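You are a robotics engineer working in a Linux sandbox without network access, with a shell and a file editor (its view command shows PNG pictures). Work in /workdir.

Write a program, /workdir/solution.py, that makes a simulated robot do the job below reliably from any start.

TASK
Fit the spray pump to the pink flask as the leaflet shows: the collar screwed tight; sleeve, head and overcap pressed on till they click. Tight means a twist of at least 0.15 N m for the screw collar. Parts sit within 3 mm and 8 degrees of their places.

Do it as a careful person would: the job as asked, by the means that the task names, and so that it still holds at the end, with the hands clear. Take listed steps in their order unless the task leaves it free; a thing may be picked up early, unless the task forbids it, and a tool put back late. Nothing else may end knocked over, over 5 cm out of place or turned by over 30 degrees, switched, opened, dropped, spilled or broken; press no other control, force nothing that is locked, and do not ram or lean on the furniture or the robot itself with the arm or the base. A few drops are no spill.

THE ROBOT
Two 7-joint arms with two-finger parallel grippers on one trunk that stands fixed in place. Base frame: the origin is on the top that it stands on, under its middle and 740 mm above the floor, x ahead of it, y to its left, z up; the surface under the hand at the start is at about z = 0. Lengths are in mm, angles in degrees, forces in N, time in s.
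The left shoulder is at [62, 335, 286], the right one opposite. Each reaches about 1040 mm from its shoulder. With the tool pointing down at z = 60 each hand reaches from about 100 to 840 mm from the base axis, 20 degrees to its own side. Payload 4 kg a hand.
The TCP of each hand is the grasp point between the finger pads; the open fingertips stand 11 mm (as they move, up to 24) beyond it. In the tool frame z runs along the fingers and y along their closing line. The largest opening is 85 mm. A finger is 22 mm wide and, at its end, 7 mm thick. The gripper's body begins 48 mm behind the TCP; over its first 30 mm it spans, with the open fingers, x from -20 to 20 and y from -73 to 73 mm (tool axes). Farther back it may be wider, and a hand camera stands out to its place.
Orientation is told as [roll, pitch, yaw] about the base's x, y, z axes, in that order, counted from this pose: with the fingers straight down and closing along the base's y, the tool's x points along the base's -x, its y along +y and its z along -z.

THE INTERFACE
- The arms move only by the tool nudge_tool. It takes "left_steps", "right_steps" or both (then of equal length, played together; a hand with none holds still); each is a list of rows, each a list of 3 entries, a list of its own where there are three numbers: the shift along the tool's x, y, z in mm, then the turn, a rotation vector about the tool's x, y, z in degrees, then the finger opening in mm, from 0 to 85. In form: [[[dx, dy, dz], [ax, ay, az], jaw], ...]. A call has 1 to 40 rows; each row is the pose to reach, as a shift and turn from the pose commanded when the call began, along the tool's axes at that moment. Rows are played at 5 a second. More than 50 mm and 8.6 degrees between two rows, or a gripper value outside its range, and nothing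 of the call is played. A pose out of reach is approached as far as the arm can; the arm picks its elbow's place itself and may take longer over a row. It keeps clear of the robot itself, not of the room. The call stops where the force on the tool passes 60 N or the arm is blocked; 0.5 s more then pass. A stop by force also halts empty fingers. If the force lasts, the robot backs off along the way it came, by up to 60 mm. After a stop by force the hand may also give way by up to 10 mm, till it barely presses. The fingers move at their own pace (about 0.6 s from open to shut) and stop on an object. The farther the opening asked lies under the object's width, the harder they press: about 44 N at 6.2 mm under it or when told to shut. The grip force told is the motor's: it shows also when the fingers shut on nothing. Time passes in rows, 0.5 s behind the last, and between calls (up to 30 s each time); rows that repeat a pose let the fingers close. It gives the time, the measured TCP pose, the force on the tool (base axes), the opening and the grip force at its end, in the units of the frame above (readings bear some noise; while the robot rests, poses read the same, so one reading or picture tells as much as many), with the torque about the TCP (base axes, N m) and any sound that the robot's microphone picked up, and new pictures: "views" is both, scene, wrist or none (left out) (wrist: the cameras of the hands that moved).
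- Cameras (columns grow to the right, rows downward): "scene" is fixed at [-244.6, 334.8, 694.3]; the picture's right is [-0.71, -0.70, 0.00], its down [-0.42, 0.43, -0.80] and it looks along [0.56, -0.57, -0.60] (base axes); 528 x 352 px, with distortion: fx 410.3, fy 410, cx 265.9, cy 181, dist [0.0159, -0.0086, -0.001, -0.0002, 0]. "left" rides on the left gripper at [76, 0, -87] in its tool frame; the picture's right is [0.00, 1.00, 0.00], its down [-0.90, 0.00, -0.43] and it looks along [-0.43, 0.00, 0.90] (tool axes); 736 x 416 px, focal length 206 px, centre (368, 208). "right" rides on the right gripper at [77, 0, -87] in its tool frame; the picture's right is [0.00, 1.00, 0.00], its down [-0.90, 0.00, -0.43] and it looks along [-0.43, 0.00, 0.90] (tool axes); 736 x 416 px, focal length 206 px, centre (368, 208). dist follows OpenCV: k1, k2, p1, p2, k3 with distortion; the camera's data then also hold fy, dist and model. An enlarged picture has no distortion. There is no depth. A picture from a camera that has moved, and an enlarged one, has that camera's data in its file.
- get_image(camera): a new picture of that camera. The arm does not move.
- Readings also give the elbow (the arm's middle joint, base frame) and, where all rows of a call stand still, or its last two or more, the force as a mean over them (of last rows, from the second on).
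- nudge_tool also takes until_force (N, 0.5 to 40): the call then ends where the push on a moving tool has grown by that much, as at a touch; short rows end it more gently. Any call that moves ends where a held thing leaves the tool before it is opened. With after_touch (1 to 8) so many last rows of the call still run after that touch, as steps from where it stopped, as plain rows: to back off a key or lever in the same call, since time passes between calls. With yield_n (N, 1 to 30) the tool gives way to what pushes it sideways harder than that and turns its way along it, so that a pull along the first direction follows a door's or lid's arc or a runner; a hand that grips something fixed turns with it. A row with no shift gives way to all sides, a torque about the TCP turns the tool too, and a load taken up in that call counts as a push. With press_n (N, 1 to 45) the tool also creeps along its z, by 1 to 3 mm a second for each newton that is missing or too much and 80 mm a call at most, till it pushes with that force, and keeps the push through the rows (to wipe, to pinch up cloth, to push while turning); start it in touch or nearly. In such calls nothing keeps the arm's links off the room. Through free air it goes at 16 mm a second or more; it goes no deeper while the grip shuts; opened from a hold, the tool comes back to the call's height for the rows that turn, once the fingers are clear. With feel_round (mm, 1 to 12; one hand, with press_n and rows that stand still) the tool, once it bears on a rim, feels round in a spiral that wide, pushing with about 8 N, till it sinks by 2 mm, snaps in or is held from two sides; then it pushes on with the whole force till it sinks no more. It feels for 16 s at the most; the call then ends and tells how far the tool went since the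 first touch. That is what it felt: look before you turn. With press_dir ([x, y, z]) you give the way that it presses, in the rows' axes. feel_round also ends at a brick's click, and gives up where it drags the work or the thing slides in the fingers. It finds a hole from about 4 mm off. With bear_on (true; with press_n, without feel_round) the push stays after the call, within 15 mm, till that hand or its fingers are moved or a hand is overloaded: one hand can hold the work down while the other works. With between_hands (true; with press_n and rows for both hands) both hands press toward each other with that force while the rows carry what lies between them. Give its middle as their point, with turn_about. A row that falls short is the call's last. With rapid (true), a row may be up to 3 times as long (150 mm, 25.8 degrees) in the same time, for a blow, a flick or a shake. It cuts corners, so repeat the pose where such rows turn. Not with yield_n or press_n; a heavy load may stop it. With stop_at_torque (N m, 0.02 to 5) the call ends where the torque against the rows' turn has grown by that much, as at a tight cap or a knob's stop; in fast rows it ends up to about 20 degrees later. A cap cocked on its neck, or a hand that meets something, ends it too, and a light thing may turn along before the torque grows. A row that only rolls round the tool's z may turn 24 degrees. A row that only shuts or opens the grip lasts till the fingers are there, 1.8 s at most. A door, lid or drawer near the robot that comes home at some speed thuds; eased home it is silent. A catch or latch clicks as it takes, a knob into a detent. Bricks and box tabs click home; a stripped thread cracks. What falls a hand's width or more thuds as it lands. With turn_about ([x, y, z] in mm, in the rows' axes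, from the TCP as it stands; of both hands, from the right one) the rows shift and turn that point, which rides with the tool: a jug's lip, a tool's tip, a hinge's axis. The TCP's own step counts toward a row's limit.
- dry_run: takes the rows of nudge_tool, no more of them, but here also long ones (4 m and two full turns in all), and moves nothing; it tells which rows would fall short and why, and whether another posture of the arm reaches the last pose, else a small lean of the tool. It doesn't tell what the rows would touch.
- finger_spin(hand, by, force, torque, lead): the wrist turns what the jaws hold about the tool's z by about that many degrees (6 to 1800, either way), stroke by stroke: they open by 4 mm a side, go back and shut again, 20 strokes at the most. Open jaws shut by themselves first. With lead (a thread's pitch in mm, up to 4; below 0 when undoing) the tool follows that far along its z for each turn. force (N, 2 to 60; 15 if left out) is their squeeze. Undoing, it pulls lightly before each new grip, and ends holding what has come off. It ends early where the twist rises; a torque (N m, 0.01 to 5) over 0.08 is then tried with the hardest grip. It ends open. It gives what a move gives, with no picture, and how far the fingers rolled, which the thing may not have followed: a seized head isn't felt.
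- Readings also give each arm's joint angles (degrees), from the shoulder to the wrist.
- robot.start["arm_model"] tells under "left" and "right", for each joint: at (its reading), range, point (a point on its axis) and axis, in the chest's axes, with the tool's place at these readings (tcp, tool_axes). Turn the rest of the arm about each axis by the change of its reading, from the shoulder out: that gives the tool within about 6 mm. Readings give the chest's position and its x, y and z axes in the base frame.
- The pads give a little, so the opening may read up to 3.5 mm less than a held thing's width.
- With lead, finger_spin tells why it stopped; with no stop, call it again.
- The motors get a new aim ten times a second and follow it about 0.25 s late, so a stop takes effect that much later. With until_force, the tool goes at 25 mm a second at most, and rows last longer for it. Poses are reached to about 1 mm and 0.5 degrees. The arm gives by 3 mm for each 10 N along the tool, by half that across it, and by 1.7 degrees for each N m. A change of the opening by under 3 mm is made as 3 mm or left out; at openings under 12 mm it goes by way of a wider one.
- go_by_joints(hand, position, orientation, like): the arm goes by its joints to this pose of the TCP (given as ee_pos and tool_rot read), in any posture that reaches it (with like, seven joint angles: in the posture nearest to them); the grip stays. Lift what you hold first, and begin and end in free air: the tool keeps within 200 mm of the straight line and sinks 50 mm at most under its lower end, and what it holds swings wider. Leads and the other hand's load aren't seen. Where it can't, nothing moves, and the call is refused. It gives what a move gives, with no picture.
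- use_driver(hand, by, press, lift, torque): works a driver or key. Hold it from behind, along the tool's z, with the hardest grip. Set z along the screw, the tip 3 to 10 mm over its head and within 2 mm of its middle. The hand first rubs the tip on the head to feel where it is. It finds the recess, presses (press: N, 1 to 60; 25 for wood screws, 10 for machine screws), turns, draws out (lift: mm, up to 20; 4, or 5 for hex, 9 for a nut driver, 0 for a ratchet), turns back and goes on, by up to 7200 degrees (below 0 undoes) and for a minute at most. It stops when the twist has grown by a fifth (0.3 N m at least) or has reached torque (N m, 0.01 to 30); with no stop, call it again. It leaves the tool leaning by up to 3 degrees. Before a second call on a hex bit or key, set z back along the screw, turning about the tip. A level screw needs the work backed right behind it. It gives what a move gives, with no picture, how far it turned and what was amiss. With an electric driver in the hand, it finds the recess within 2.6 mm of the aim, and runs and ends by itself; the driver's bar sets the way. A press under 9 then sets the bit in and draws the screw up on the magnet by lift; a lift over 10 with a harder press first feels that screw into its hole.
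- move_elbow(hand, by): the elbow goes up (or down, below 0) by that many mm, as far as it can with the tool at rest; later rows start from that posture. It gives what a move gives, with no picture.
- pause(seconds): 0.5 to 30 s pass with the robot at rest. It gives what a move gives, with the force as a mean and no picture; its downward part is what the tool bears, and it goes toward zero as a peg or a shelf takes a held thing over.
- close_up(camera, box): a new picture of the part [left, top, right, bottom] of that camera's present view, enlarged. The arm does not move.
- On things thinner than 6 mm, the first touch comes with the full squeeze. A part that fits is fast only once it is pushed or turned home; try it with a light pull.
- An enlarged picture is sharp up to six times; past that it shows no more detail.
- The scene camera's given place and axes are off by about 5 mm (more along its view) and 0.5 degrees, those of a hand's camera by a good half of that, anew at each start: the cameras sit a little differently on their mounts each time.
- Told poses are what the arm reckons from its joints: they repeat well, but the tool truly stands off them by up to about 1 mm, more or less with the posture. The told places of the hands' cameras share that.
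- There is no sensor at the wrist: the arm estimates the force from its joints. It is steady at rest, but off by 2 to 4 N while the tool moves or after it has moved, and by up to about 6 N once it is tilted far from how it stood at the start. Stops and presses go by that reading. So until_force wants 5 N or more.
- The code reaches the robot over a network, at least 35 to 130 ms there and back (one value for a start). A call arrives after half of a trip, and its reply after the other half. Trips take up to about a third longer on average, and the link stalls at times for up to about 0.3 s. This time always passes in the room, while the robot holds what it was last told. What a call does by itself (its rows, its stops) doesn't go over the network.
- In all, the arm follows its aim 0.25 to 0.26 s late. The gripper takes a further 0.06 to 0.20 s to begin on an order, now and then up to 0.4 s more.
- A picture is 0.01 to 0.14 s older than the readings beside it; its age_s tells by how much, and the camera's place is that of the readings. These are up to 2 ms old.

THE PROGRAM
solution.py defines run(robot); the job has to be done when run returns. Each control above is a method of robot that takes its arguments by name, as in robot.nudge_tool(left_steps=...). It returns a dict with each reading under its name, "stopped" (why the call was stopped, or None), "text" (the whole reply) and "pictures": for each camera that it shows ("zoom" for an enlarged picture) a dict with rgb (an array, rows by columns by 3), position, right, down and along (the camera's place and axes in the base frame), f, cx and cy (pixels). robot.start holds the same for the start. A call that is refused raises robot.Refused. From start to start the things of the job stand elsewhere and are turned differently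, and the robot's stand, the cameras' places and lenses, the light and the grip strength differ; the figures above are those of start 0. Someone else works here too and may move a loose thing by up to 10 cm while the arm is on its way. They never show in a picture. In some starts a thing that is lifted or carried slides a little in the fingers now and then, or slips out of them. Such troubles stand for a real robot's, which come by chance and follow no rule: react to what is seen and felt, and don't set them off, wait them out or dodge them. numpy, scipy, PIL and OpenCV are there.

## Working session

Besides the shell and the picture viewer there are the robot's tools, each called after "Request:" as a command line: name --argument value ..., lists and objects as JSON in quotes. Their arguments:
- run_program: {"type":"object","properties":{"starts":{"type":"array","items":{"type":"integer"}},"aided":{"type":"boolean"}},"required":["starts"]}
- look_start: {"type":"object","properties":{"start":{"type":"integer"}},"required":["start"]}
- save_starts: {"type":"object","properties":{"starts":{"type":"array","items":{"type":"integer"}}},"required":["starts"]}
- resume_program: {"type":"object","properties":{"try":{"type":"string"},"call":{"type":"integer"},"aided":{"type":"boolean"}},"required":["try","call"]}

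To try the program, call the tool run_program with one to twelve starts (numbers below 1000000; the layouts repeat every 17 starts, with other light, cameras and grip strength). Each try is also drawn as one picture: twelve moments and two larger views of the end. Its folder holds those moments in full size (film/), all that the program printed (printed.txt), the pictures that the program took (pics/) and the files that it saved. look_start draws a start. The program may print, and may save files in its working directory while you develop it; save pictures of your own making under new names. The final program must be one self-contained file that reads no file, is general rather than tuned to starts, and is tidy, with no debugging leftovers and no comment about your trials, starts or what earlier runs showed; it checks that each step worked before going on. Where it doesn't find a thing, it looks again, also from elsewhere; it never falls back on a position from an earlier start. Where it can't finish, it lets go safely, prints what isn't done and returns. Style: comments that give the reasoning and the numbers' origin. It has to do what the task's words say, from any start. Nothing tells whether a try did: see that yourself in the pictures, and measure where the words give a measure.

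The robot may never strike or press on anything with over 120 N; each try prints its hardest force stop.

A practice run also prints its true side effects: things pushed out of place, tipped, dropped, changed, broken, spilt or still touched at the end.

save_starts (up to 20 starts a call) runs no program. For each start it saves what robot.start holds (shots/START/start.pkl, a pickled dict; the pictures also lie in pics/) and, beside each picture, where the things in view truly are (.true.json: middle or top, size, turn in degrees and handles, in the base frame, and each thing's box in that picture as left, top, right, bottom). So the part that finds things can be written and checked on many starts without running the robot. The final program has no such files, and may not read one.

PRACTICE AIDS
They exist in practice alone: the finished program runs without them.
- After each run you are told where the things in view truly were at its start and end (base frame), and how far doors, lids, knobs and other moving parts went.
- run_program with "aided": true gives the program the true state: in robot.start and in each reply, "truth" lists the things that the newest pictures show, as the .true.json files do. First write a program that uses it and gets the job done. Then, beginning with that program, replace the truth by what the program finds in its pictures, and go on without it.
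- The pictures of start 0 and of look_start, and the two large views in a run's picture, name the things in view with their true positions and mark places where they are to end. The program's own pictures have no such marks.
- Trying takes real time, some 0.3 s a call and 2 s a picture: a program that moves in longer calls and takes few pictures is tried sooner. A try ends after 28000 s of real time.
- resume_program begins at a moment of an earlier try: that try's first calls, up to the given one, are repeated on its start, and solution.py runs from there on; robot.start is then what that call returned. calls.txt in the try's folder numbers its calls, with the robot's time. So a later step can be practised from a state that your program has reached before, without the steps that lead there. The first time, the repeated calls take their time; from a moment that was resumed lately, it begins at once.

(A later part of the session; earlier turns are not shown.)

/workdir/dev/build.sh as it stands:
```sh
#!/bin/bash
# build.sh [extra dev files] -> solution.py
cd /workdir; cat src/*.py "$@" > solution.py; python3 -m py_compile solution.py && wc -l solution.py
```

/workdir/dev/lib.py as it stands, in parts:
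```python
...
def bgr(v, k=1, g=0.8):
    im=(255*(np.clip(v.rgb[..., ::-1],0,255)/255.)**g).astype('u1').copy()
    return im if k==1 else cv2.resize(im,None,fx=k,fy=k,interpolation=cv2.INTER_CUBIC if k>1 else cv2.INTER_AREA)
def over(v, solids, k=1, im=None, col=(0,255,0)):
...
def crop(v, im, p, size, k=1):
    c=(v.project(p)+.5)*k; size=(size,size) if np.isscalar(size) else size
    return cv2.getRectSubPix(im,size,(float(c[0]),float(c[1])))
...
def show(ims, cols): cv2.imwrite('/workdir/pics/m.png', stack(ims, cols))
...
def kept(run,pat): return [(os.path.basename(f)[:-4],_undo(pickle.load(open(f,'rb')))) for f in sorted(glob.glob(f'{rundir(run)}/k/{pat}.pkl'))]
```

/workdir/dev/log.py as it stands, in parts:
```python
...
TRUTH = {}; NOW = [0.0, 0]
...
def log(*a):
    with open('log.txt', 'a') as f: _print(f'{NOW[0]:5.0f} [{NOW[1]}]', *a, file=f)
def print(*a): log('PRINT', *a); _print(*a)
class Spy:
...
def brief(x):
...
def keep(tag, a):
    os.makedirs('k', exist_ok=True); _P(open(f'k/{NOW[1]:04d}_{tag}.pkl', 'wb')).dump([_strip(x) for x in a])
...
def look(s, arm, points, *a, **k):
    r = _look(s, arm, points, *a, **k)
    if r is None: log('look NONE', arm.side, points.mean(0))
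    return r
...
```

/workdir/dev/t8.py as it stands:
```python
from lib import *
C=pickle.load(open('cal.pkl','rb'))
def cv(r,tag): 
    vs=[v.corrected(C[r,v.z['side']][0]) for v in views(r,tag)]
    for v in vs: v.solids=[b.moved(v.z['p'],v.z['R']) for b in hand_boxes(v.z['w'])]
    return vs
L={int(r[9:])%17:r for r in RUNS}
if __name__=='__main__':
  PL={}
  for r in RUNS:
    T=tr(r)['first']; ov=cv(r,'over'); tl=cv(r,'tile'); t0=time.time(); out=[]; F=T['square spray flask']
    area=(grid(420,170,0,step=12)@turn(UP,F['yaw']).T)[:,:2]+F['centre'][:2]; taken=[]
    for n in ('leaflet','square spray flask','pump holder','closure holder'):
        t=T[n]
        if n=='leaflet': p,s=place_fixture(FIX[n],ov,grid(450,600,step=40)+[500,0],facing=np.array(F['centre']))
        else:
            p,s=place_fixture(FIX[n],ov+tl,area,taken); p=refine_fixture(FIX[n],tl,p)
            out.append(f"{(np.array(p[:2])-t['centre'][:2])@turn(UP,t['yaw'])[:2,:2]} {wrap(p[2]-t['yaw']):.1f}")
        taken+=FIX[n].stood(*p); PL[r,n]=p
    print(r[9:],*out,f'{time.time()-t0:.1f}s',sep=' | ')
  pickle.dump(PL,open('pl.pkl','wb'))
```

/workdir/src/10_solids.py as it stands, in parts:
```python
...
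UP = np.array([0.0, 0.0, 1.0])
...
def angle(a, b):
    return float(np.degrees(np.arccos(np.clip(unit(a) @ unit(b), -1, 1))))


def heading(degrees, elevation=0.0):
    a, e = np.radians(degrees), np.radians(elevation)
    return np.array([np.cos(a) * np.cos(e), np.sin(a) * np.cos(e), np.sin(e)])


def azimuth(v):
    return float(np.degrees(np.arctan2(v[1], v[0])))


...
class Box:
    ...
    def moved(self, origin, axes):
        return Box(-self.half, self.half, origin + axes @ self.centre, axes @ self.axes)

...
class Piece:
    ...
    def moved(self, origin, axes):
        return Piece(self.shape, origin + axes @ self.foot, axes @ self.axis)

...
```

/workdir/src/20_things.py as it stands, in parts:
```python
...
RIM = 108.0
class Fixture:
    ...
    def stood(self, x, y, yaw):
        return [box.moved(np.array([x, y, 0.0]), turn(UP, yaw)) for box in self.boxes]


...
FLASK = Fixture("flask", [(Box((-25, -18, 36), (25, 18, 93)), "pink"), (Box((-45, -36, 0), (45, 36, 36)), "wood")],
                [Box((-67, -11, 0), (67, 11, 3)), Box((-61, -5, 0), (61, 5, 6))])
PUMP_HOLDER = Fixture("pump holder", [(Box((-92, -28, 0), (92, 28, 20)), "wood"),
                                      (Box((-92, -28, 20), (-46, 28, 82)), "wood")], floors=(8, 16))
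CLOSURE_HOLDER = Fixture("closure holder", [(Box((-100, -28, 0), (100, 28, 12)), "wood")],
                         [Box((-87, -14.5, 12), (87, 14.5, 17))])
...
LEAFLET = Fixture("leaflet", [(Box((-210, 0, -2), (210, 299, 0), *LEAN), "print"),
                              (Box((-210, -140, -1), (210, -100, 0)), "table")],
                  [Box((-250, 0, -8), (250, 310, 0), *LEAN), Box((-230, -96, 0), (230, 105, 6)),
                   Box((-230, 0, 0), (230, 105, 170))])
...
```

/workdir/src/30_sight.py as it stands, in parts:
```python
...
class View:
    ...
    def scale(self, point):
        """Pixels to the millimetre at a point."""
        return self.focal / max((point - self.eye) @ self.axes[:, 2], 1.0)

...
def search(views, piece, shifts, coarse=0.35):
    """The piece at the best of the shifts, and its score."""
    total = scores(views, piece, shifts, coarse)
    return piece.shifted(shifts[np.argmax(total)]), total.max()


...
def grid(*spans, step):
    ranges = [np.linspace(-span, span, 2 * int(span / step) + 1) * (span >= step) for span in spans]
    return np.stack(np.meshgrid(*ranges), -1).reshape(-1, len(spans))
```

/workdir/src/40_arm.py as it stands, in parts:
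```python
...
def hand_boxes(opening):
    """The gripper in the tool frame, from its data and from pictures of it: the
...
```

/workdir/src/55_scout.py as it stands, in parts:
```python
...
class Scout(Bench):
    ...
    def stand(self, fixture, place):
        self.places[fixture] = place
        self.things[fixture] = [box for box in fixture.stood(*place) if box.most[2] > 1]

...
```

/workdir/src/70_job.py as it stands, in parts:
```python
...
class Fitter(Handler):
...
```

```bash
cd /workdir; W=210 dev/L 019_start12 200 | head -24; echo; W=200 dev/L 019_start7 150 99999 'recognise|colour|sharpen|fit_in' | head -50
```

```text
 219 [150] survey -> None flask[349.72 50.31 269.71] walls[345.88 53.09 270.23] leaflet[610.63 23.54 277.44] pump holder[352.47 296.42 232.72] closure holder[366.09 -184 289.5 ]
 286 [208] survey -> None flask[349.33 50.35 270.14] walls[345.88 53.09 270.23] leaflet[610.63 23.54 277.44] pump holder[352.6 295.61 232.44] closure holder[365.91 -183.58 289.61]
 329 [236] survey -> None flask[349.22 50.36 269.84] walls[345.88 53.09 270.23] leaflet[610.63 23.54 277.44] pump holder[351.84 296.16 232.21] closure holder[365.78 -183.9 289.81]
 367 [264] survey -> None flask[349.33 50.11 269.98] walls[345.88 53.09 270.23] leaflet[610.63 23.54 277.44] pump holder[351.76 295.97 232.55] closure holder[366.11 -183.93 289.53]
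 367 [264] install seal RAISED Missing('the seal is nowhere to be seen') T[459, 351, 399] tilt1 z[394, 405]
 367 [264] PRINT Stopped, as the seal is nowhere to be seen. Not fitted: seal, pump body, spring, piston, collar, sleeve, head, overcap.
 375 [267] carry left [18] 45 -> ([500.7 409.28 27.23] t0.8 y10) 
 384 [272] set_down left seal [18] -> None T[502, 409, 5] tilt0 z[0, 10] 
 384 [273] ! REFUSED nudge_tool 90.1 is not a number from 0 to 85
 384 [273] withdraw seal RAISED Refused('90.1 is not a number from 0 to 85') T[502, 409, 5] tilt0 z[0, 10]
 384 [273] Traceback (most recent call last):

 169 [110] take seal G(right held<[0 0 28.69] ax[0 0 -1.]> spin306 open32) RAISED Trouble('the fingers did not close on the seal') T[639, 47, 5] tilt0 z[0, 10]
 169 [110] PRINT Trying again, as the fingers did not close on the seal.
 177 [114] withdraw seal -> None T[639, 47, 5] tilt0 z[0, 10] 
 183 [120] examine seal [577.41 37.28 5 ] -> None T[639, 47, 5] tilt0 z[0, 10] cpu3
 224 [152] survey -> None flask[599.12 -49.41 179.79] walls[601.22 -52.57 179.94] leaflet[560.88 -252.84 175.97] pump holder[806.83 -28.93 185.85] closure holder[377.99 -38.53 179.92]
 235 [158] examine seal [638.12 49.48 6 ] -> <[639.21 47.63 0 ] ax[0 0 1.]> T[639, 47, 5] tilt0 z[0, 10] 
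 257 [173] take seal G(left held<[0 0 28.69] ax[0 0 -1.]> spin246 open32) -> None w22.0 ([638.6 48.6 66 ] t0.1 y-24) T[639, 49, 42] tilt0 z[37, 47] 
 260 [175] carry left [24] 15.50 -> ([599.93 -50.76 133.5 ] t0.1 y-30) 
 275 [184] align left seal -> ([599.4 -50.26 133.19] t0.5 y-30) now([600.9 -51.1 149.1] t0.2 y-30) held<[0.29 -1.19 28.62] ax[0.01 -0 -1 ]> T[601, -51, 125] tilt0 z[120, 130] 
 283 [190] slip left -> 0.42 
 284 [191] [599.2 -50.1 135.9] F[-1.5 0.6 -0.2]
 285 [192] [599.2 -50.1 135.9] F[-2.5 1.4 2.7]
 286 [193] [599.8 -50.5 135.4] F[-3.5 1.9 5.5]
 287 [194] [600.2 -50.4 133.8] F[-2.5 1.2 6.5]
 288 [195] [600.1 -50.4 133.8] F[-3.4 2 7.5]
 290 [196] [600.1 -50.4 133.7] F[-3 2.8 8.8]
 290 [197] [600.1 -50.6 133.6] F[-0.8 1.2 9 ]
 292 [198] [600.2 -50.4 133.3] F[-1.4 1.7 10.7]
 293 [199] [600 -50.4 133.2] F[0.1 0.5 6.9]
 293 [199] insert left seal ([599.4 -50.26 133.19] t0.5 y-30) -> True at[600 -50.4 133.2] F[0.1 0.5 6.9] T[600, -50, 110] tilt0 z[104, 115] 
 302 [207] inspect seal -> <[601.19 -50.34 104.58] ax[-0 -0.01 1 ]> T[600, -51, 110] tilt0 z[104, 115] 
 317 [219] reach_down seal <[601.19 -50.34 104.58] ax[-0 -0.01 1 ]> 12 12.08 -> left T[600, -51, 110] tilt0 z[104, 115] 
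 318 [220] [601.5 -50 138.6] F[-0.5 2.2 0.1]
 320 [221] [601.4 -49.8 138.6] F[-0.1 1.6 2.4]
 320 [222] [601.4 -49.9 138.5] F[-0.9 2.2 6.7]
 322 [223] [601.5 -50 138.4] F[-1.4 2.5 9.4]
 323 [224] [601.5 -50 138.3] F[-2.2 3.1 11.9]
 324 [225] [601.6 -50 135.2] F[-2.4 3.3 13.3]
 325 [226] [601.5 -49.6 133.9] F[-3.1 3.9 15.1]
 326 [227] [601.5 -49.7 134 ] F[-0.6 1.9 8.9]
 328 [228] press seal <[601.19 -50.34 104.58] ax[-0 -0.01 1 ]> -> None T[601, -50, 105] tilt0 z[100, 110] 
 333 [234] inspect seal -> <[601.11 -50.01 100.18] ax[-0.01 -0.01 1 ]> T[601, -50, 105] tilt0 z[100, 110] 
 333 [234] install seal -> None T[601, -50, 105] tilt0 z[100, 110] cpu14
 345 [242] examine pump body [876.18 -23.18 92 ] -> <[875.22 -22.8 8 ] ax[-0 -0 1.]> T[875, -22, 54] tilt1 z[8, 100] 
 372 [258] take pump body G(right held<[-45.57 0 96.15] ax[0.5 0 -0.87]> spin288 open31) -> None w20.9 ([865.4 -26.7 224.3] t30.1 y19) T[875, -23, 165] tilt1 z[119, 211] 
 372 [258] carry right [24] 98.00 RAISED Trouble('there is no way to carry the part')
 372 [258] PRINT Trying again, as there is no way to carry the part.
 374 [259] ! nudge_tool right hand out of reach, approached as far as the arm can: row 2 (row 2: joint 4 at its end (1 is at the shoulder); short by 8.0 mm and 0.0 degrees)
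 374 [259] carry right [36] 45 RAISED Trouble('there is no way to carry the part')
 374 [259] set_down right pump body [36] RAISED Trouble('there is no way to carry the part') T[875, -23, 172] tilt1 z[126, 218]
 374 [259] carry right [18] 45 RAISED Trouble('there is no way to carry the part')
 374 [259] set_down right pump body [18] RAISED Trouble('there is no way to carry the part') T[875, -23, 172] tilt1 z[126, 218]
 375 [260] ! nudge_tool right hand out of reach, approached as far as the arm can: row 1 (row 1: joint 4 at its end (1 is at the shoulder); short by 23.0 mm and 0.0 degrees)
 379 [261] rehome right -> None 
 379 [261] withdraw pump body -> None T[439, -350, 343] tilt29 z[297, 390] 
 389 [267] examine pump body [875.22 -22.8 54 ] -> None T[764, -21, 89] tilt38 z[44, 134] cpu7
 398 [268] ! nudge_tool right hand out of reach, approached as far as the arm can: row 6 (row 6: joint 4 at its end (1 is at the shoulder); short by 38.0 mm and 0.0 degrees)
 402 [269] rehome right -> None 
 407 [272] look NONE left [1184.34 8.41 0 ]
 411 [274] look NONE right [1183.7 -161.59 0 ]
```

```bash
cd /workdir && t=$(grep "install pump body" runs/019_start3/log.txt | awk '{print $1}'); t2=$(grep "install spring" runs/019_start3/log.txt | awk '{print $1}'); W=200 dev/L 019_start3 $t $t2 | grep -v '\] \[' | head -50; cat dev/t19.py; cat dev/t33.py
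```

```text
 313 [222] inspect pump body -> <[350.93 48.41 20.13] ax[0 0 1.]> T[351, 50, 66] tilt0 z[20, 112] 
 313 [222] install pump body -> None T[351, 50, 66] tilt0 z[20, 112] cpu4
 316 [225] bore [49.04 50.81 51.98 53.31 55 ] 254.5647735595703 0.9961315280464217
 316 [225] EMPTY False
 323 [231] examine spring [374.06 270.31 4 ] -> <[381.58 276.46 3.08] ax[-0.78 -0.62 0.12]> T[374, 272, 3] tilt90 z[-1, 7] 
 323 [231] pick NONE spring False 9
 354 [245] take spring G(right held<[-5.61 0 22.6 ] ax[-0.97 0 -0.26]> spin0 open11) -> None w6.4 ([384.5 279.4 63.4] t8.5 y38) T[374, 272, 41] tilt90 z[37, 44] 
 358 [247] carry right [36] 45 -> ([194.55 113.92 26.26] t15.1 y140) 
 364 [250] ! nudge_tool stopped in row 3 (right hand): the force on the tool changed by as much as was asked; the commanded pose now lies on the row's line, as far along as the tool got
 367 [252] set_down right spring [36] -> None T[202, 108, 3] tilt90 z[-1, 7] 
 386 [263] examine spring [200.6 109.4 3.32] -> <[209.46 99.96 3.1 ] ax[-0.74 0.67 0 ]> T[202, 108, 3] tilt90 z[-1, 7] cpu5
 386 [263] pick NONE spring False 9
 418 [278] take spring G(right held<[9 0 22.16] ax[-1 0 -0.]> spin0 open16) -> None w6.4 ([204.2 107.8 62.2] t0.0 y138) T[203, 109, 40] tilt90 z[37, 44] 
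 421 [280] carry right [36] 45 -> ([200.88 108.77 25.2 ] t0.0 y80) 
 431 [285] set_down right spring [36] -> None T[199, 111, 3] tilt90 z[-1, 8] 
 443 [293] examine spring [200.66 109 3.3 ] -> <[200.82 117.76 3.1 ] ax[-0.16 -0.99 0 ]> T[199, 111, 3] tilt90 z[-1, 8] 
 443 [293] pick NONE spring False 9
 473 [309] take spring G(right held<[9 0 22.16] ax[-1 0 -0.]> spin0 open16) -> None w6.1 ([199.9 109.5 62.8] t0.1 y80) T[200, 111, 40] tilt90 z[36, 45] 
 475 [311] carry right [36] 45 -> ([201.06 108.67 25.6 ] t0.1 y80) 
 480 [314] ! nudge_tool stopped in row 3 (right hand): the force on the tool changed by as much as was asked; the commanded pose now lies on the row's line, as far along as the tool got
 484 [316] set_down right spring [36] -> None T[201, 110, 3] tilt90 z[-1, 8] 
 501 [327] examine spring [201.16 108.82 3.4 ] -> <[201.63 99.06 5.31] ax[0.05 0.99 -0.12]> T[201, 110, 3] tilt90 z[-1, 8] cpu5
 532 [344] ! nudge_tool stopped in row 3 (right hand): the held thing left the tool; the commanded pose is now the measured one
 532 [344] take spring G(right held<[19.03 0 25.58] ax[-0.97 0 -0.26]> spin0 open16) RAISED Trouble('the right hand did not get where it should') T[203, 110, 3] tilt90 z[-1, 7]
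 532 [344] PRINT Trying again, as the right hand did not get where it should.
 540 [348] withdraw spring -> None T[203, 110, 3] tilt90 z[-1, 7] 
 549 [354] examine spring [201.1 96 10 ] -> <[204.13 117.55 3.1 ] ax[-0.1 -0.99 -0 ]> T[203, 110, 3] tilt90 z[-1, 7] 
 549 [354] pick NONE spring False 9
 578 [367] take spring G(right held<[9 0 22.16] ax[-1 0 -0.]> spin0 open16) -> None w6.1 ([204.6 109.4 61.8] t0.2 y83) T[204, 110, 40] tilt90 z[36, 44] 
 579 [369] carry right [36] 45 -> ([201.07 108.01 25.6 ] t0.1 y80) 
 585 [372] ! nudge_tool stopped in row 3 (right hand): the force on the tool changed by as much as was asked; the commanded pose now lies on the row's line, as far along as the tool got
 588 [374] set_down right spring [36] -> None T[201, 109, 3] tilt90 z[-1, 7] 
 600 [382] examine spring [200.48 108.9 3.2 ] -> <[202.39 115.16 3.1 ] ax[-0.16 -0.99 0 ]> T[201, 109, 3] tilt90 z[-1, 7] 
 600 [382] pick NONE spring False 9
 630 [398] take spring G(right held<[9 0 22.16] ax[-1 0 -0.]> spin0 open16) -> None w6.1 ([200.9 106.6 62.1] t0.2 y80) T[201, 108, 40] tilt90 z[36, 44] 
 632 [400] carry right [36] 45 -> ([200.06 109.46 25.3 ] t0.3 y80) 
 641 [405] set_down right spring [36] -> None T[200, 110, 3] tilt90 z[-1, 7] 
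 653 [413] examine spring [201.04 108.82 2.91] -> <[202.34 117.35 3.1 ] ax[-0.18 -0.98 0 ]> T[200, 110, 3] tilt90 z[-1, 7] 
 653 [413] pick NONE spring False 9
 684 [429] take spring G(right held<[9 0 22.16] ax[-1 0 -0.]> spin0 open16) -> None w6.1 ([201.1 108.6 62 ] t0.4 y78) T[201, 110, 40] tilt89 z[36, 44] 
 686 [431] carry right [36] 45 -> ([200.5 107.99 25.1 ] t0.0 y80) 
 691 [434] ! nudge_tool stopped in row 4 (right hand): the force on the tool changed by as much as was asked; the commanded pose now lies on the row's line, as far along as the tool got
 695 [436] set_down right spring [36] -> None T[200, 109, 3] tilt90 z[-1, 7] 
 706 [444] examine spring [200.39 108.61 3.5 ] -> <[202.24 115.92 3.1 ] ax[-0.16 -0.99 0 ]> T[200, 109, 3] tilt90 z[-1, 7] 
 706 [444] pick NONE spring False 9
 737 [460] take spring G(right held<[9 0 22.16] ax[-1 0 -0.]> spin0 open16) -> None w6.1 ([201.8 108.8 62.1] t0.1 y80) T[201, 109, 40] tilt90 z[36, 44] 
 739 [462] carry right [36] 45 -> ([200.49 109.42 25.1 ] t0.0 y80) 
 744 [465] ! nudge_tool stopped in row 3 (right hand): the force on the tool changed by as much as was asked; the commanded pose now lies on the row's line, as far along as the tool got
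 748 [467] set_down right spring [36] -> None T[200, 110, 3] tilt90 z[-1, 7] 
 748 [467] PRINT Trying again, as there is no way to take the spring.
from t8 import *
PL=pickle.load(open('pl.pkl','rb')); RR=pickle.load(open('rec.pkl','rb'))
class R:
    def __init__(s,l): s.start=pickle.load(open(f'/workdir/shots/{l}/start.pkl','rb'))
def bench(l):
    r=L[l]; T=tr(r)['first']; b=Handler(R(l))
    for n,f in FIX.items(): b.stand(f,np.array(T[n]['centre'][:2]+[T[n]['yaw']]))
    b.stand(WALLS,b.places[FLASK]); b.rim=np.append(b.places[FLASK][:2],RIM); b.things[NECK]=[Piece(NECK,b.rim)]
    P={}
    for n,p in NAMES.items():
        pc=Piece(p.shape,*RR[r][n]); t=tr(r)['last'][n]
        if l==7 and p is SLEEVE: pc=Piece(p.shape,T[n]['centre'][:2]+[0.])
        else: pc=pc.shifted(np.array(t['centre'])-pc.at(p.shape.high/2) if (l,p)!=(6,HEAD) else 0)
        z=pc.rings(24)[:,2].min(); lv=np.array([0,8,12,16]); pc=pc.shifted(UP*(lv-z)[np.argmin(abs(lv-z))])
        P[p]=pc; b.things[p]=[pc]
    return b,P
def first(b,p,pc):
    g=[(Piece(p.shape,b.rim+p.let_go*UP),s) for s in range(0,360,15)]
    for name,goals,lying,free in (('F',{a:g for a in b.arms},False,p.free),('S',{a:b.table_goals(a,pc,False) for a in b.arms},False,1),('L',{a:b.table_goals(a,pc,True) for a in b.arms},True,1)):
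        gr=next(b.grasps(p,pc,goals,lying,free),None)
        if gr: return name,gr
    return None,None
def job(l):
    b,P=bench(l); out=[]
    for p in PARTS:
        t0=time.time(); name,g=first(b,p,P[p])
        if g:
            pose=pose_for(g.hold.held,g.piece,g.spin); h=g.hold.held; lean=np.degrees(np.arctan2(h.axis[0],-h.axis[2]))
            room=Hands(g.hold.width,g.opening).room(pose,b.solids([p])); low=pose.place(hand_points(g.hold.width))[:,2].min()
            if l==1 or name!='F' or abs(lean)>1 or room<5 or g.hold.cost>1 or pose.tilt>2: out.append(f"{p.name} {name}{g.arm.side[0]} a{lean:.0f} t{pose.tilt:.0f} c{g.hold.cost:.1f} x{h.centre[0]:.1f} room{room:.1f} low{low:.1f} {time.time()-t0:.0f}s")
        else: out.append(p.name+f' NONE {time.time()-t0:.0f}s')
        b.loose.remove(p); b.things[p]=[Piece(p.shape,b.rim+p.seat*UP)]
    return l,out
if __name__=='__main__':
    from multiprocessing import Pool
    with Pool(2) as Q:
        for l,out in Q.imap(job,range(17)): print(l,*out,sep=' | ')
from t19 import *
b,P=bench(3)
for p in (SEAL,BODY): b.loose.remove(p); b.things[p]=[Piece(p.shape,b.rim+p.seat*UP)]
for a in b.arms: a.pose=a.home; a.elbow=a.posture(a.home)[0]
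p=SPRING; pc=Piece(p.shape,[209.46,99.96,3.1],[-.74,.67,0]); b.things[p]=[pc]
g=[(Piece(p.shape,b.rim+p.let_go*UP),s) for s in range(0,360,15)]
for lean in (-90,75,90,105):
    ways=holds(p,lean,False,p.free); print(lean,len(ways),[(round(w.cost,1),w.held.foot) for w in ways[:6]])
    if ways:
      for arm in b.arms: print('  ',arm.side,[(round(c,1),q.origin) for c,q in list(b.placings(arm,ways[0].held,ways[0].span+10,g,[p]+b.fitted()))[:2]])
print(list(b.grasps(p,pc,{a:g for a in b.arms},False,p.free))[:3])
w=holds(p,-90,False,p.free)[0]; H=Hands(16)
for arm in b.arms:
  for s in range(0,360,10):
    pose=pose_for(w.held,g[0][0],s); span=pose.wrist-arm.shoulder; L=np.linalg.norm(span)
    if not 200<L<735: continue
    sp=span/L; al=(UPPER_ARM**2-FOREARM**2+L*L)/(2*L); el=arm.shoulder+al*sp+np.sqrt(UPPER_ARM**2-al**2)*unit(UP-sp*sp[2]); x,y,z=unit(pose.wrist-el)@pose.axes
    bend=np.degrees(np.arccos(z))
    if arm.strain(pose)<99: print(round(H.room(pose,[TABLE]+b.solids([p]+b.fitted())),1),round(clearance(arm.outline(pose,H.bulk),[TABLE]+b.solids([p]+b.fitted()))),end=" "); print(arm.side,s,pose.wrist.round(),f'L{L:.0f} bend{bend:.0f} roll{np.degrees(np.arctan2(-y,x)):.0f} strain{arm.strain(pose):.1f}',{getattr(k,'name','neck'):round(clearance(pose.place(H.bulk),v)) for k,v in list(b.things.items())+[(None,TRUNK)] if clearance(pose.place(H.bulk),v)<12})
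```

```bash
cd /workdir/dev && ./build.sh >/dev/null 2>&1 || (cd .. && dev/build.sh); cd /workdir/dev && python3 t33.py 2>&1 | cut -c1-220
```

```text
-90 155 [(np.float64(2.0), array([20.  ,  0.  , 17.26])), (np.float64(2.0), array([20.  ,  0.  , 18.04])), (np.float64(2.0), array([20.  ,  0.  , 16.48])), (np.float64(2.0), array([20. ,  0. , 15.7])), (np.float64(2.0), 
   left []
   right []
75 94 [(np.float64(2.1), array([-19.84,   0.  ,  22.57])), (np.float64(2.1), array([-20.04,   0.  ,  21.82])), (np.float64(2.1), array([-19.64,   0.  ,  23.33])), (np.float64(2.1), array([-20.24,   0.  ,  21.07])), (np.f
   left [(np.float64(4.3), array([341.66,  35.56, 129.5 ])), (np.float64(4.4), array([338.21,  38.21, 129.5 ]))]
   right []
90 155 [(np.float64(2.0), array([-20.  ,   0.  ,  17.26])), (np.float64(2.0), array([-20.  ,   0.  ,  16.48])), (np.float64(2.0), array([-20.  ,   0.  ,  18.04])), (np.float64(2.0), array([-20. ,   0. ,  15.7])), (np.flo
   left []
   right []
105 16 [(np.float64(3.3), array([-23.02,   0.  ,  -0.18])), (np.float64(3.4), array([-22.82,   0.  ,  -0.93])), (np.float64(3.4), array([-22.62,   0.  ,  -1.69])), (np.float64(3.4), array([-23.83,   0.  ,   2.82])), (np.
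   left []
   right []
[]
-9.5 -5 left 0 [350. 377. 124.] L335 bend87 roll19 strain0.1 {'pump holder': -5}
-9.5 -5 left 10 [293. 372. 124.] L287 bend90 roll33 strain0.1 {'pump holder': -5}
15.2 -24 left 80 [ 28. 107. 124.] L277 bend91 roll-36 strain0.1 {}
-21.3 -26 left 90 [ 23.  50. 124.] L325 bend87 roll-22 strain0.1 {'neck': -17}
-19.6 -18 left 100 [ 28.  -7. 124.] L375 bend87 roll-10 strain0.0 {'neck': -16}
-17.6 -18 left 110 [ 42. -62. 124.] L424 bend90 roll-0 strain0.0 {'overcap': -2, 'neck': -14}
-11.3 -14 left 120 [  67. -114.  124.] L472 bend94 roll8 strain0.0 {'overcap': -7}
-15.0 -11 left 130 [  99. -160.  124.] L518 bend100 roll14 strain0.0 {'overcap': -11}
-9.8 -6 left 140 [ 140. -201.  124.] L560 bend106 roll19 strain0.6 {'overcap': -6}
-42.3 -38 left 310 [601. 260. 124.] L569 bend108 roll-20 strain0.7 {'leaflet': -38}
-7.7 -4 left 320 [560. 301. 124.] L527 bend101 roll-15 strain0.1 {'leaflet': -4}
-3.5 0 left 330 [514. 333. 124.] L482 bend95 roll-9 strain0.0 {'leaflet': 0}
11.7 19 left 340 [462. 358. 124.] L434 bend91 roll-2 strain0.0 {}
-9.5 -5 left 350 [407. 372. 124.] L385 bend88 roll8 strain0.0 {'pump holder': -5}
-25.5 -22 right 50 [ 99. 260. 124.] L613 bend110 roll-30 strain1.0 {'neck': -22}
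-1.7 -1 right 60 [ 67. 214. 124.] L567 bend103 roll-23 strain0.2 {'neck': 2}
14.3 -10 right 70 [ 42. 162. 124.] L518 bend96 roll-16 strain0.1 {}
15.2 -17 right 80 [ 28. 107. 124.] L467 bend92 roll-8 strain0.0 {}
-21.3 -17 right 90 [ 23.  50. 124.] L415 bend90 roll2 strain0.0 {'neck': -17}
-19.6 -18 right 100 [ 28.  -7. 124.] L363 bend91 roll13 strain0.0 {'neck': -16}
-17.6 -32 right 110 [ 42. -62. 124.] L313 bend97 roll24 strain0.1 {'overcap': -2, 'neck': -14}
-11.3 -10 right 120 [  67. -114.  124.] L270 bend109 roll34 strain0.9 {'overcap': -7}
1.5 6 right 170 [ 293. -272.  124.] L289 bend103 roll-30 strain0.3 {'closure holder': 6}
1.5 6 right 180 [ 350. -277.  124.] L336 bend93 roll-19 strain0.1 {'closure holder': 6}
1.5 6 right 190 [ 407. -272.  124.] L387 bend90 roll-8 strain0.0 {'closure holder': 6}
4.3 8 right 200 [ 462. -258.  124.] L439 bend90 roll3 strain0.0 {'leaflet': 8, 'closure holder': 11}
-6.2 -2 right 210 [ 514. -233.  124.] L491 bend94 roll12 strain0.0 {'leaflet': -2}
-21.3 -17 right 220 [ 560. -201.  124.] L541 bend99 roll20 strain0.1 {'leaflet': -17, 'head': 9}
-52.4 -48 right 230 [ 601. -160.  124.] L589 bend106 roll27 strain0.6 {'leaflet': -48, 'head': 8}
```

```bash
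cd /workdir && cat dev/lib.py | head -60; ls runs/019_start11/k | tail -8; ls dev/t3*.py; cat dev/t34.py 2>/dev/null
```

```text
import glob, pickle, sys, json, os, time
for f in sorted(glob.glob('/workdir/src/*.py')): exec(compile(open(f).read(), f, 'exec'))
np.set_printoptions(precision=2, suppress=True)
def rundir(run): return run if run.startswith('/') else glob.glob(f'/workdir/runs/{run}')[-1]
def views(run, tag='*'):
    out=[]
    for f in sorted(glob.glob(f'{rundir(run)}/z/*_{tag}.pkl')):
        z=pickle.load(open(f,'rb')); v=View(z['rgb'],z['eye'],z['axes'],z['focal'],z['centre']); v.z=z; t=table_tint(v.rgb); v.table=t if t is not None else np.array([-.35,-.03,4.84]); v.n=int(os.path.basename(f)[:3]); out.append(v)
    return out
def tr(run): return json.load(open(f'{rundir(run)}/truth.json'))
def bgr(v, k=1, g=0.8):
    im=(255*(np.clip(v.rgb[..., ::-1],0,255)/255.)**g).astype('u1').copy()
    return im if k==1 else cv2.resize(im,None,fx=k,fy=k,interpolation=cv2.INTER_CUBIC if k>1 else cv2.INTER_AREA)
def over(v, solids, k=1, im=None, col=(0,255,0)):
    im=bgr(v,k) if im is None else im
    P=lambda p: tuple(int(x) for x in np.rint(((v.project(p)+.5)*k-.5)*8).clip(-1e5,1e5))
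    for s in solids:
        if isinstance(s,Box):
            c=s.corners()
            for i in range(8):
                for b in (1,2,4):
                    if not i&b and min((c[[i,i|b]]-v.eye)@v.axes[:,2])>10: cv2.line(im,P(c[i]),P(c[i|b]),col,1,cv2.LINE_AA,3)
        else:
            t=Trace(v,s,max(0.8,4/v.scale(s.centre)/k))
            for p in t.points: cv2.circle(im,P(p),5,col,-1,cv2.LINE_AA,3)
    return im
def crop(v, im, p, size, k=1):
    c=(v.project(p)+.5)*k; size=(size,size) if np.isscalar(size) else size
    return cv2.getRectSubPix(im,size,(float(c[0]),float(c[1])))
def label(im,t): cv2.putText(im,str(t),(2,12),0,.42,(0,255,255),1,cv2.LINE_AA); return im
def stack(ims, cols):
    H=max(i.shape[0] for i in ims); W=max(i.shape[1] for i in ims)
    ims=[cv2.copyMakeBorder(i,0,H-i.shape[0],0,W-i.shape[1],0) for i in ims]
    while len(ims)%cols: ims.append(ims[0]*0)
    return np.vstack([np.hstack(ims[i:i+cols]) for i in range(0,len(ims),cols)])
def show(ims, cols): cv2.imwrite('/workdir/pics/m.png', stack(ims, cols))
FIX={'leaflet':LEAFLET,'square spray flask':FLASK,'pump holder':PUMP_HOLDER,'closure holder':CLOSURE_HOLDER}
def world(T):
    out=[]
    for n,m in FIX.items():
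        if n in T: out+=m.stood(*T[n]['centre'][:2],T[n]['yaw'])
    return out
RUNS=sorted((os.path.basename(d) for d in glob.glob('/workdir/runs/01[56]_start*')), key=lambda r:int(r.split('start')[1]))
NAMES=dict(zip(['neck seal','pump body','pump spring','pump piston','screw collar','collar sleeve','spray head','spray overcap'],PARTS))
def _undo(x):
    if isinstance(x,dict) and '_cls' in x:
        o=object.__new__(globals()[x['_cls']]); o.__dict__.update({k:_undo(v) for k,v in x.items() if k!='_cls'}); return o
    if isinstance(x,list): return [_undo(y) for y in x]
    if isinstance(x,str): return {p.name:p for p in PARTS}.get(x,x)
    return x
def kept(run,pat): return [(os.path.basename(f)[:-4],_undo(pickle.load(open(f,'rb')))) for f in sorted(glob.glob(f'{rundir(run)}/k/{pat}.pkl'))]
0564_seen_sleeve.pkl
0570_seen_head.pkl
0593_seen_head.pkl
0615_seen_head.pkl
0637_seen_head.pkl
0662_seen_head.pkl
0681_seen_head.pkl
0703_seen_head.pkl
dev/t3.py
dev/t30.py
dev/t31.py
dev/t32.py
dev/t33.py
```

```bash
cd /workdir/dev && cat > t34.py <<'EOF'
from lib import *
K=kept('019_start11','*seen_head')
T=dict(x=300,y=0)
import re
l=[x for x in open('/workdir/runs/019_start11/log.txt') if 'survey ->' in x][-1]; pl=[float(v) for v in re.search(r'flask\[([^\]]*)\]',l).group(1).split()]; print(pl)
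ims=[]
for n,(p,vs,pc) in K[:2]:
    for v in vs[:3]:
        b=FLASK.stood(*pl); c=min([b[0].centre*[1,1,0]+s*56*heading(pl[2])+5*UP for s in (1,-1)],key=lambda q:np.linalg.norm(q-pc.centre))
        print(n, c, round(90-angle(v.eye-c,UP)), round(azimuth(v.eye-c)), v.scale(c))
        k=13/v.scale(c); im=over(v,b[2:],k); ims.append(crop(v,im,c,(400,330),k))
show(ims,3)
EOF
python3 t34.py
```

```text
[300.28, 49.99, 270.02]
0570_seen_head [300.3   -6.01   5.  ] 62 143 7.212354971797606
0570_seen_head [300.3   -6.01   5.  ] 51 -50 7.035597793088573
0593_seen_head [300.3   -6.01   5.  ] 52 -50 7.02830342046659
0593_seen_head [300.3   -6.01   5.  ] 61 -179 7.073073701442096
```

View /workdir/pics/m.png

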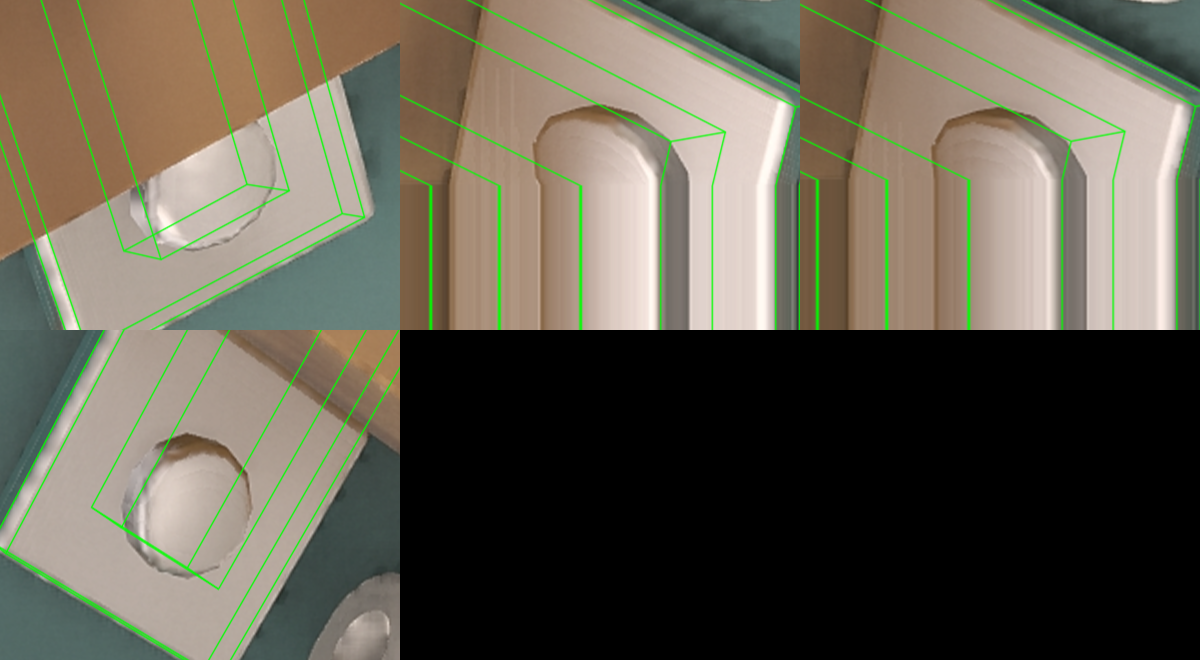

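```bash
cd /workdir && t=$(grep "install sleeve" runs/019_start11/log.txt | awk '{print $1}'); W=220 dev/L 019_start11 $t $((t+130)) 'dry_run|recognise|colour|fit_in|rehome' | head -24
```

```text
 940 [564] inspect sleeve -> <[300.08 49.98 94.44] ax[-0 0 1.]> T[300, 50, 106] tilt0 z[95, 117] 
 940 [564] install sleeve -> None T[300, 50, 106] tilt0 z[95, 117] cpu19
 946 [570] examine head [326.94 -10.22 7 ] -> <[319.69 -9.2 6.5 ] ax[1 -0.01 0 ]> T[327, -9, 6] tilt90 z[-2, 14] yaw-90.0 cpu4
 946 [570] pick NONE head False 2
 946 [570] pick NONE head False 1
 978 [577] sharpen left head <[319.69 -9.2 6.5 ] ax[1 -0.01 0 ]> -> <[319.68 -8.18 6.5 ] ax[1 -0 0.]> T[327, -9, 6] tilt90 z[-2, 14] yaw-90.0 
 988 [583] ! nudge_tool stopped in row 8 (left hand): the force on the tool changed by as much as was asked; the commanded pose now lies on the row's line, as far along as the tool got
 988 [583] take head G(left held<[-3 7 22.94] ax[0 -1 0.]> spin0 open24) RAISED Trouble('the fingers met something beside the head') T[327, -9, 6] tilt90 z[-2, 14] yaw-90.0
 988 [583] PRINT Trying again, as the fingers met something beside the head.
 995 [587] withdraw head -> None T[327, -9, 6] tilt90 z[-2, 14] yaw-90.0 
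 1003 [593] examine head [326.69 -9.24 6.5 ] -> <[319.42 -9.15 6.5 ] ax[1 -0 0.]> T[327, -9, 6] tilt90 z[-2, 14] yaw-90.0 cpu3
 1003 [593] pick NONE head False 2
 1003 [593] pick NONE head False 1
 1031 [599] sharpen left head <[319.42 -9.15 6.5 ] ax[1 -0 0.]> -> <[319.71 -8.49 6.5 ] ax[1 -0 0.]> T[327, -9, 6] tilt90 z[-2, 14] yaw-90.0 
 1041 [605] [326.6 -11.1 32.8] F[0 0.8 7.5]
 1041 [605] take head G(left held<[-3 7 22.94] ax[0 -1 0.]> spin0 open24) RAISED Trouble('the fingers met something beside the head') T[327, -9, 6] tilt90 z[-2, 14] yaw-90.0
 1041 [605] PRINT Trying again, as the fingers met something beside the head.
 1050 [609] withdraw head -> None T[327, -9, 6] tilt90 z[-2, 14] yaw-90.0 
 1058 [615] examine head [326.42 -9.16 6.5 ] -> <[319.53 -9.21 6.5 ] ax[1 -0 0.]> T[327, -9, 6] tilt90 z[-2, 14] yaw-90.0 cpu3
 1058 [615] pick NONE head False 2
 1058 [615] pick NONE head False 1
```

```bash
cd /workdir && W=120 dev/L 019_start11 946 99999 'dry_run|recognise|colour|fit_in|rehome|pick|PRINT|withdraw|examine|sharpen' | cut -c1-110 | head -24; sed -n 600,606p runs/019_start11/calls.txt; ls runs/019_start11/ runs/019_start11/film | head -40
```

```text
 988 [583] ! nudge_tool stopped in row 8 (left hand): the force on the tool changed by as much as was asked; t
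 988 [583] take head G(left held<[-3 7 22.94] ax[0 -1 0.]> spin0 open24) RAISED Trouble('the fingers met somet
 1041 [605] [326.6 -11.1 32.8] F[0 0.8 7.5]
 1041 [605] take head G(left held<[-3 7 22.94] ax[0 -1 0.]> spin0 open24) RAISED Trouble('the fingers met some
 1096 [627] ! nudge_tool stopped in row 9 (left hand): the force on the tool changed by as much as was asked; 
 1096 [627] take head G(left held<[-3 7 22.94] ax[0 -1 0.]> spin0 open24) RAISED Trouble('the fingers met some
 1151 [648] ! nudge_tool stopped in row 8 (left hand): the force on the tool changed by as much as was asked; 
 1151 [648] take head G(left held<[-3 7 22.94] ax[0 -1 0.]> spin0 open24) RAISED Trouble('the fingers met some
 1213 [671] ! nudge_tool stopped in row 8 (left hand): the force on the tool changed by as much as was asked; 
 1213 [671] take head G(left held<[-3 7 22.94] ax[0 -1 0.]> spin0 open24) RAISED Trouble('the fingers met some
 1267 [693] ! nudge_tool stopped in row 8 (left hand): the force on the tool changed by as much as was asked; 
 1267 [693] take head G(left held<[-3 7 22.94] ax[0 -1 0.]> spin0 open24) RAISED Trouble('the fingers met some
 1323 [716] ! nudge_tool stopped in row 8 (left hand): the force on the tool changed by as much as was asked; 
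 1323 [716] take head G(left held<[-3 7 22.94] ax[0 -1 0.]> spin0 open24) RAISED Trouble('the fingers met some
 1331 [720] install head RAISED Trouble('the head does not go home') T[327, -9, 6] tilt90 z[-2, 14] yaw-90.0
 1331 [720] END cpu 181.537780727
600 1033.0 s nudge_tool
601 1034.2 s nudge_tool
602 1035.5 s nudge_tool
603 1036.7 s nudge_tool
604 1039.1 s nudge_tool
605 1041.3 s nudge_tool
606 1043.2 s nudge_tool
runs/019_start11/:
calls.txt
film
film.png
k
log.txt
pics
printed.txt
solution.py

runs/019_start11/film:
00_0s.png
01_51s.png
02_99s.png
03_141s.png
04_198s.png
05_277s.png
06_432s.png
07_598s.png
08_830s.png
09_973s.png
10_1137s.png
11_1331s.png
```

```bash
cd /workdir && cat > dev/xsee.py <<'EOF'

def run(robot):
    robot = Spy(robot)
    r = robot.nudge_tool(left_steps=[[[0,0,0],[0,0,0],24]]*2, right_steps=[[[0,0,0],[0,0,0],40]]*2, views='both')
    robot.start = dict(r)
    b = Fitter(robot); left, right = b.arms
    log(brief(left.pose), left.force, left.opening, r['left_wrist_torque'])
    place = np.array([300.28, 49.99, 270.02]); b.stand(FLASK, place); b.rim = np.array([300.3, 50, RIM])
    for n, f in (('leaflet', LEAFLET), ('pump holder', PUMP_HOLDER), ('closure holder', CLOSURE_HOLDER)):
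        if n in TRUTH: b.stand(f, np.array(TRUTH[n]['centre'][:2] + [TRUTH[n]['yaw']]))
    pts = np.array([322, -5, 25.]) + grid(25, 15, 22, step=12)
    vs = []
    for side in (190, 230, 330):
        v = b.look(right, pts, 8, 230, (25, 35, 45), side=side)
        if v: vs.append(v); log(v.eye)
    keep('see', [vs, [x.moved(*left.pose) for x in hand_boxes(left.opening)]])
    log(brief(left.pose), left.force)
EOF
dev/build.sh dev/log.py dev/xsee.py
```

```text
2284 solution.py
```

Request:
resume_program --try "019_start11" --call 605 --aided true

```text
start 11: the program ran to its end; ended at 1056 s after 13 calls; force stops 0; side effects: sp sleeve is still touched; picture: runs/023_start11/film.png
truly, at the start (base frame, mm): neck seal middle [337.0, 322.0, 5.0], turned 33.0 degrees; pump body middle [218.0, 333.0, 54.0], turned -111.0 degrees; pump piston middle [169.0, 204.0, 30.0], turned -111.0 degrees; screw collar middle [233.0, 81.0, 13.0], turned 3.0 degrees; collar sleeve middle [202.0, -193.0, 11.0], turned -81.0 degrees; spray head middle [327.0, -9.0, 6.0], turned -90.0 degrees; spray overcap middle [381.0, -181.0, 21.0], turned 74.0 degrees; square spray flask middle [300.0, 50.0, 58.0], turned -90.0 degrees; leaflet middle [559.0, 26.0, 133.0], turned -98.0 degrees; pump holder middle [194.0, 269.0, 41.0], turned -111.0 degrees; closure holder middle [250.0, -195.0, 9.0], turned -115.0 degrees
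truly, at the end (base frame, mm): screw collar middle [300.0, 50.0, 107.0], turned -140.0 degrees; collar sleeve middle [300.0, 50.0, 106.0], turned 55.0 degrees; spray head middle [327.0, -9.0, 6.0], turned -90.0 degrees; spray overcap middle [381.0, -181.0, 21.0], turned 74.0 degrees; square spray flask middle [300.0, 50.0, 58.0], turned -89.0 degrees; closure holder middle [250.0, -195.0, 9.0], turned -115.0 degrees; leaflet middle [559.0, 26.0, 133.0], turned -98.0 degrees; pump holder middle [194.0, 269.0, 41.0], turned -111.0 degrees
```

```bash
cd /workdir && dev/L 023_start11; cd dev; cat > t35.py <<'EOF'
from lib import *
n,(vs,hb)=kept('023_start11','*see')[0]
ims=[]
for v in vs:
    c=np.array([322,-5,25.]); k=6/v.scale(c); ims.append(crop(v,bgr(v,k),c,(520,480),k))
show(ims,3)
EOF
python3 t35.py
```

```text
 1043 [1] ([326.4 -10.9 32.6] t0.8 y-90) [-0.1 0.9 7.6] 24.2 [0.51, 0.25, 0.01]
 1049 [4] [356 -190.5 157.2]
 1052 [8] [267.5 -313.8 170.1]
 1056 [13] [321.1 -194.4 156.8]
 1056 [13] ([326.4 -10.9 32.6] t0.8 y-90) [-0.1 0.9 7.6]
```

View /workdir/pics/m.png

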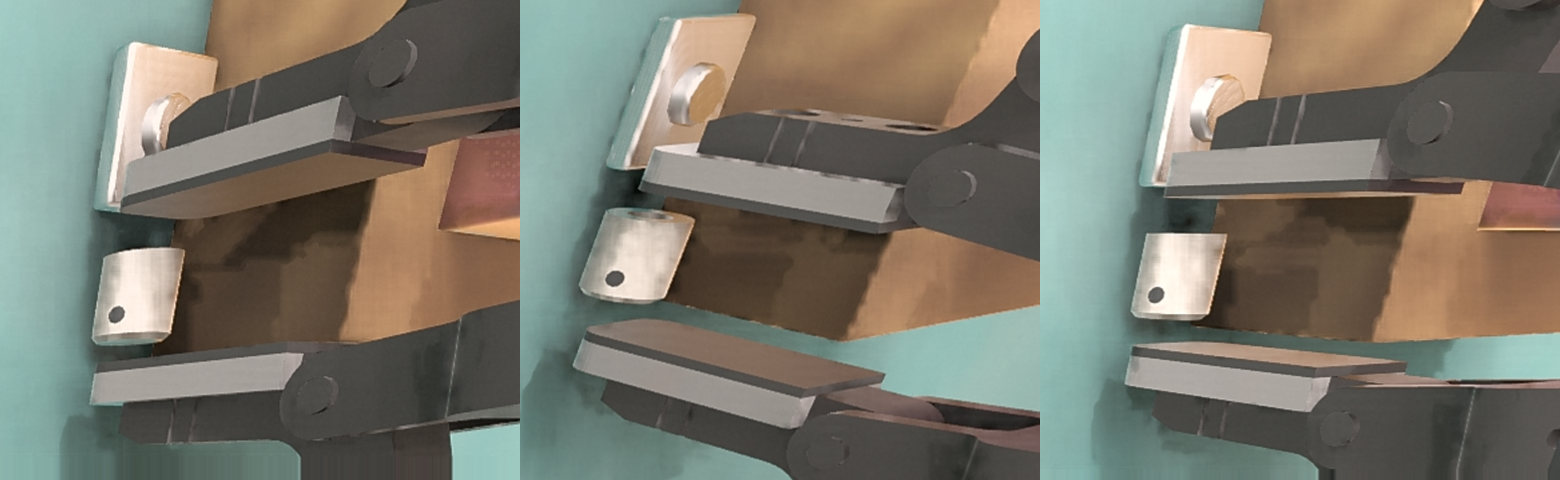

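```bash
cd /workdir && ls runs/023_start11/ runs/023_start11/film runs/023_start11/pics; python3 -c "
import cv2
im=cv2.imread('runs/023_start11/film.png'); print(im.shape)"
```

```text
runs/023_start11/:
calls.txt
film
film.png
k
log.txt
pics
printed.txt
solution.py

runs/023_start11/film:
00_0s.png
01_51s.png
02_99s.png
03_124s.png
04_177s.png
05_246s.png
06_343s.png
07_481s.png
08_704s.png
09_830s.png
10_973s.png
11_1056s.png

runs/023_start11/pics:
660_left.json
660_left.png
660_right.json
660_right.png
660_scene.json
660_scene.png
663_zoom.json
663_zoom.png
667_zoom.json
667_zoom.png
672_zoom.json
672_zoom.png
(1000, 1280, 3)
```

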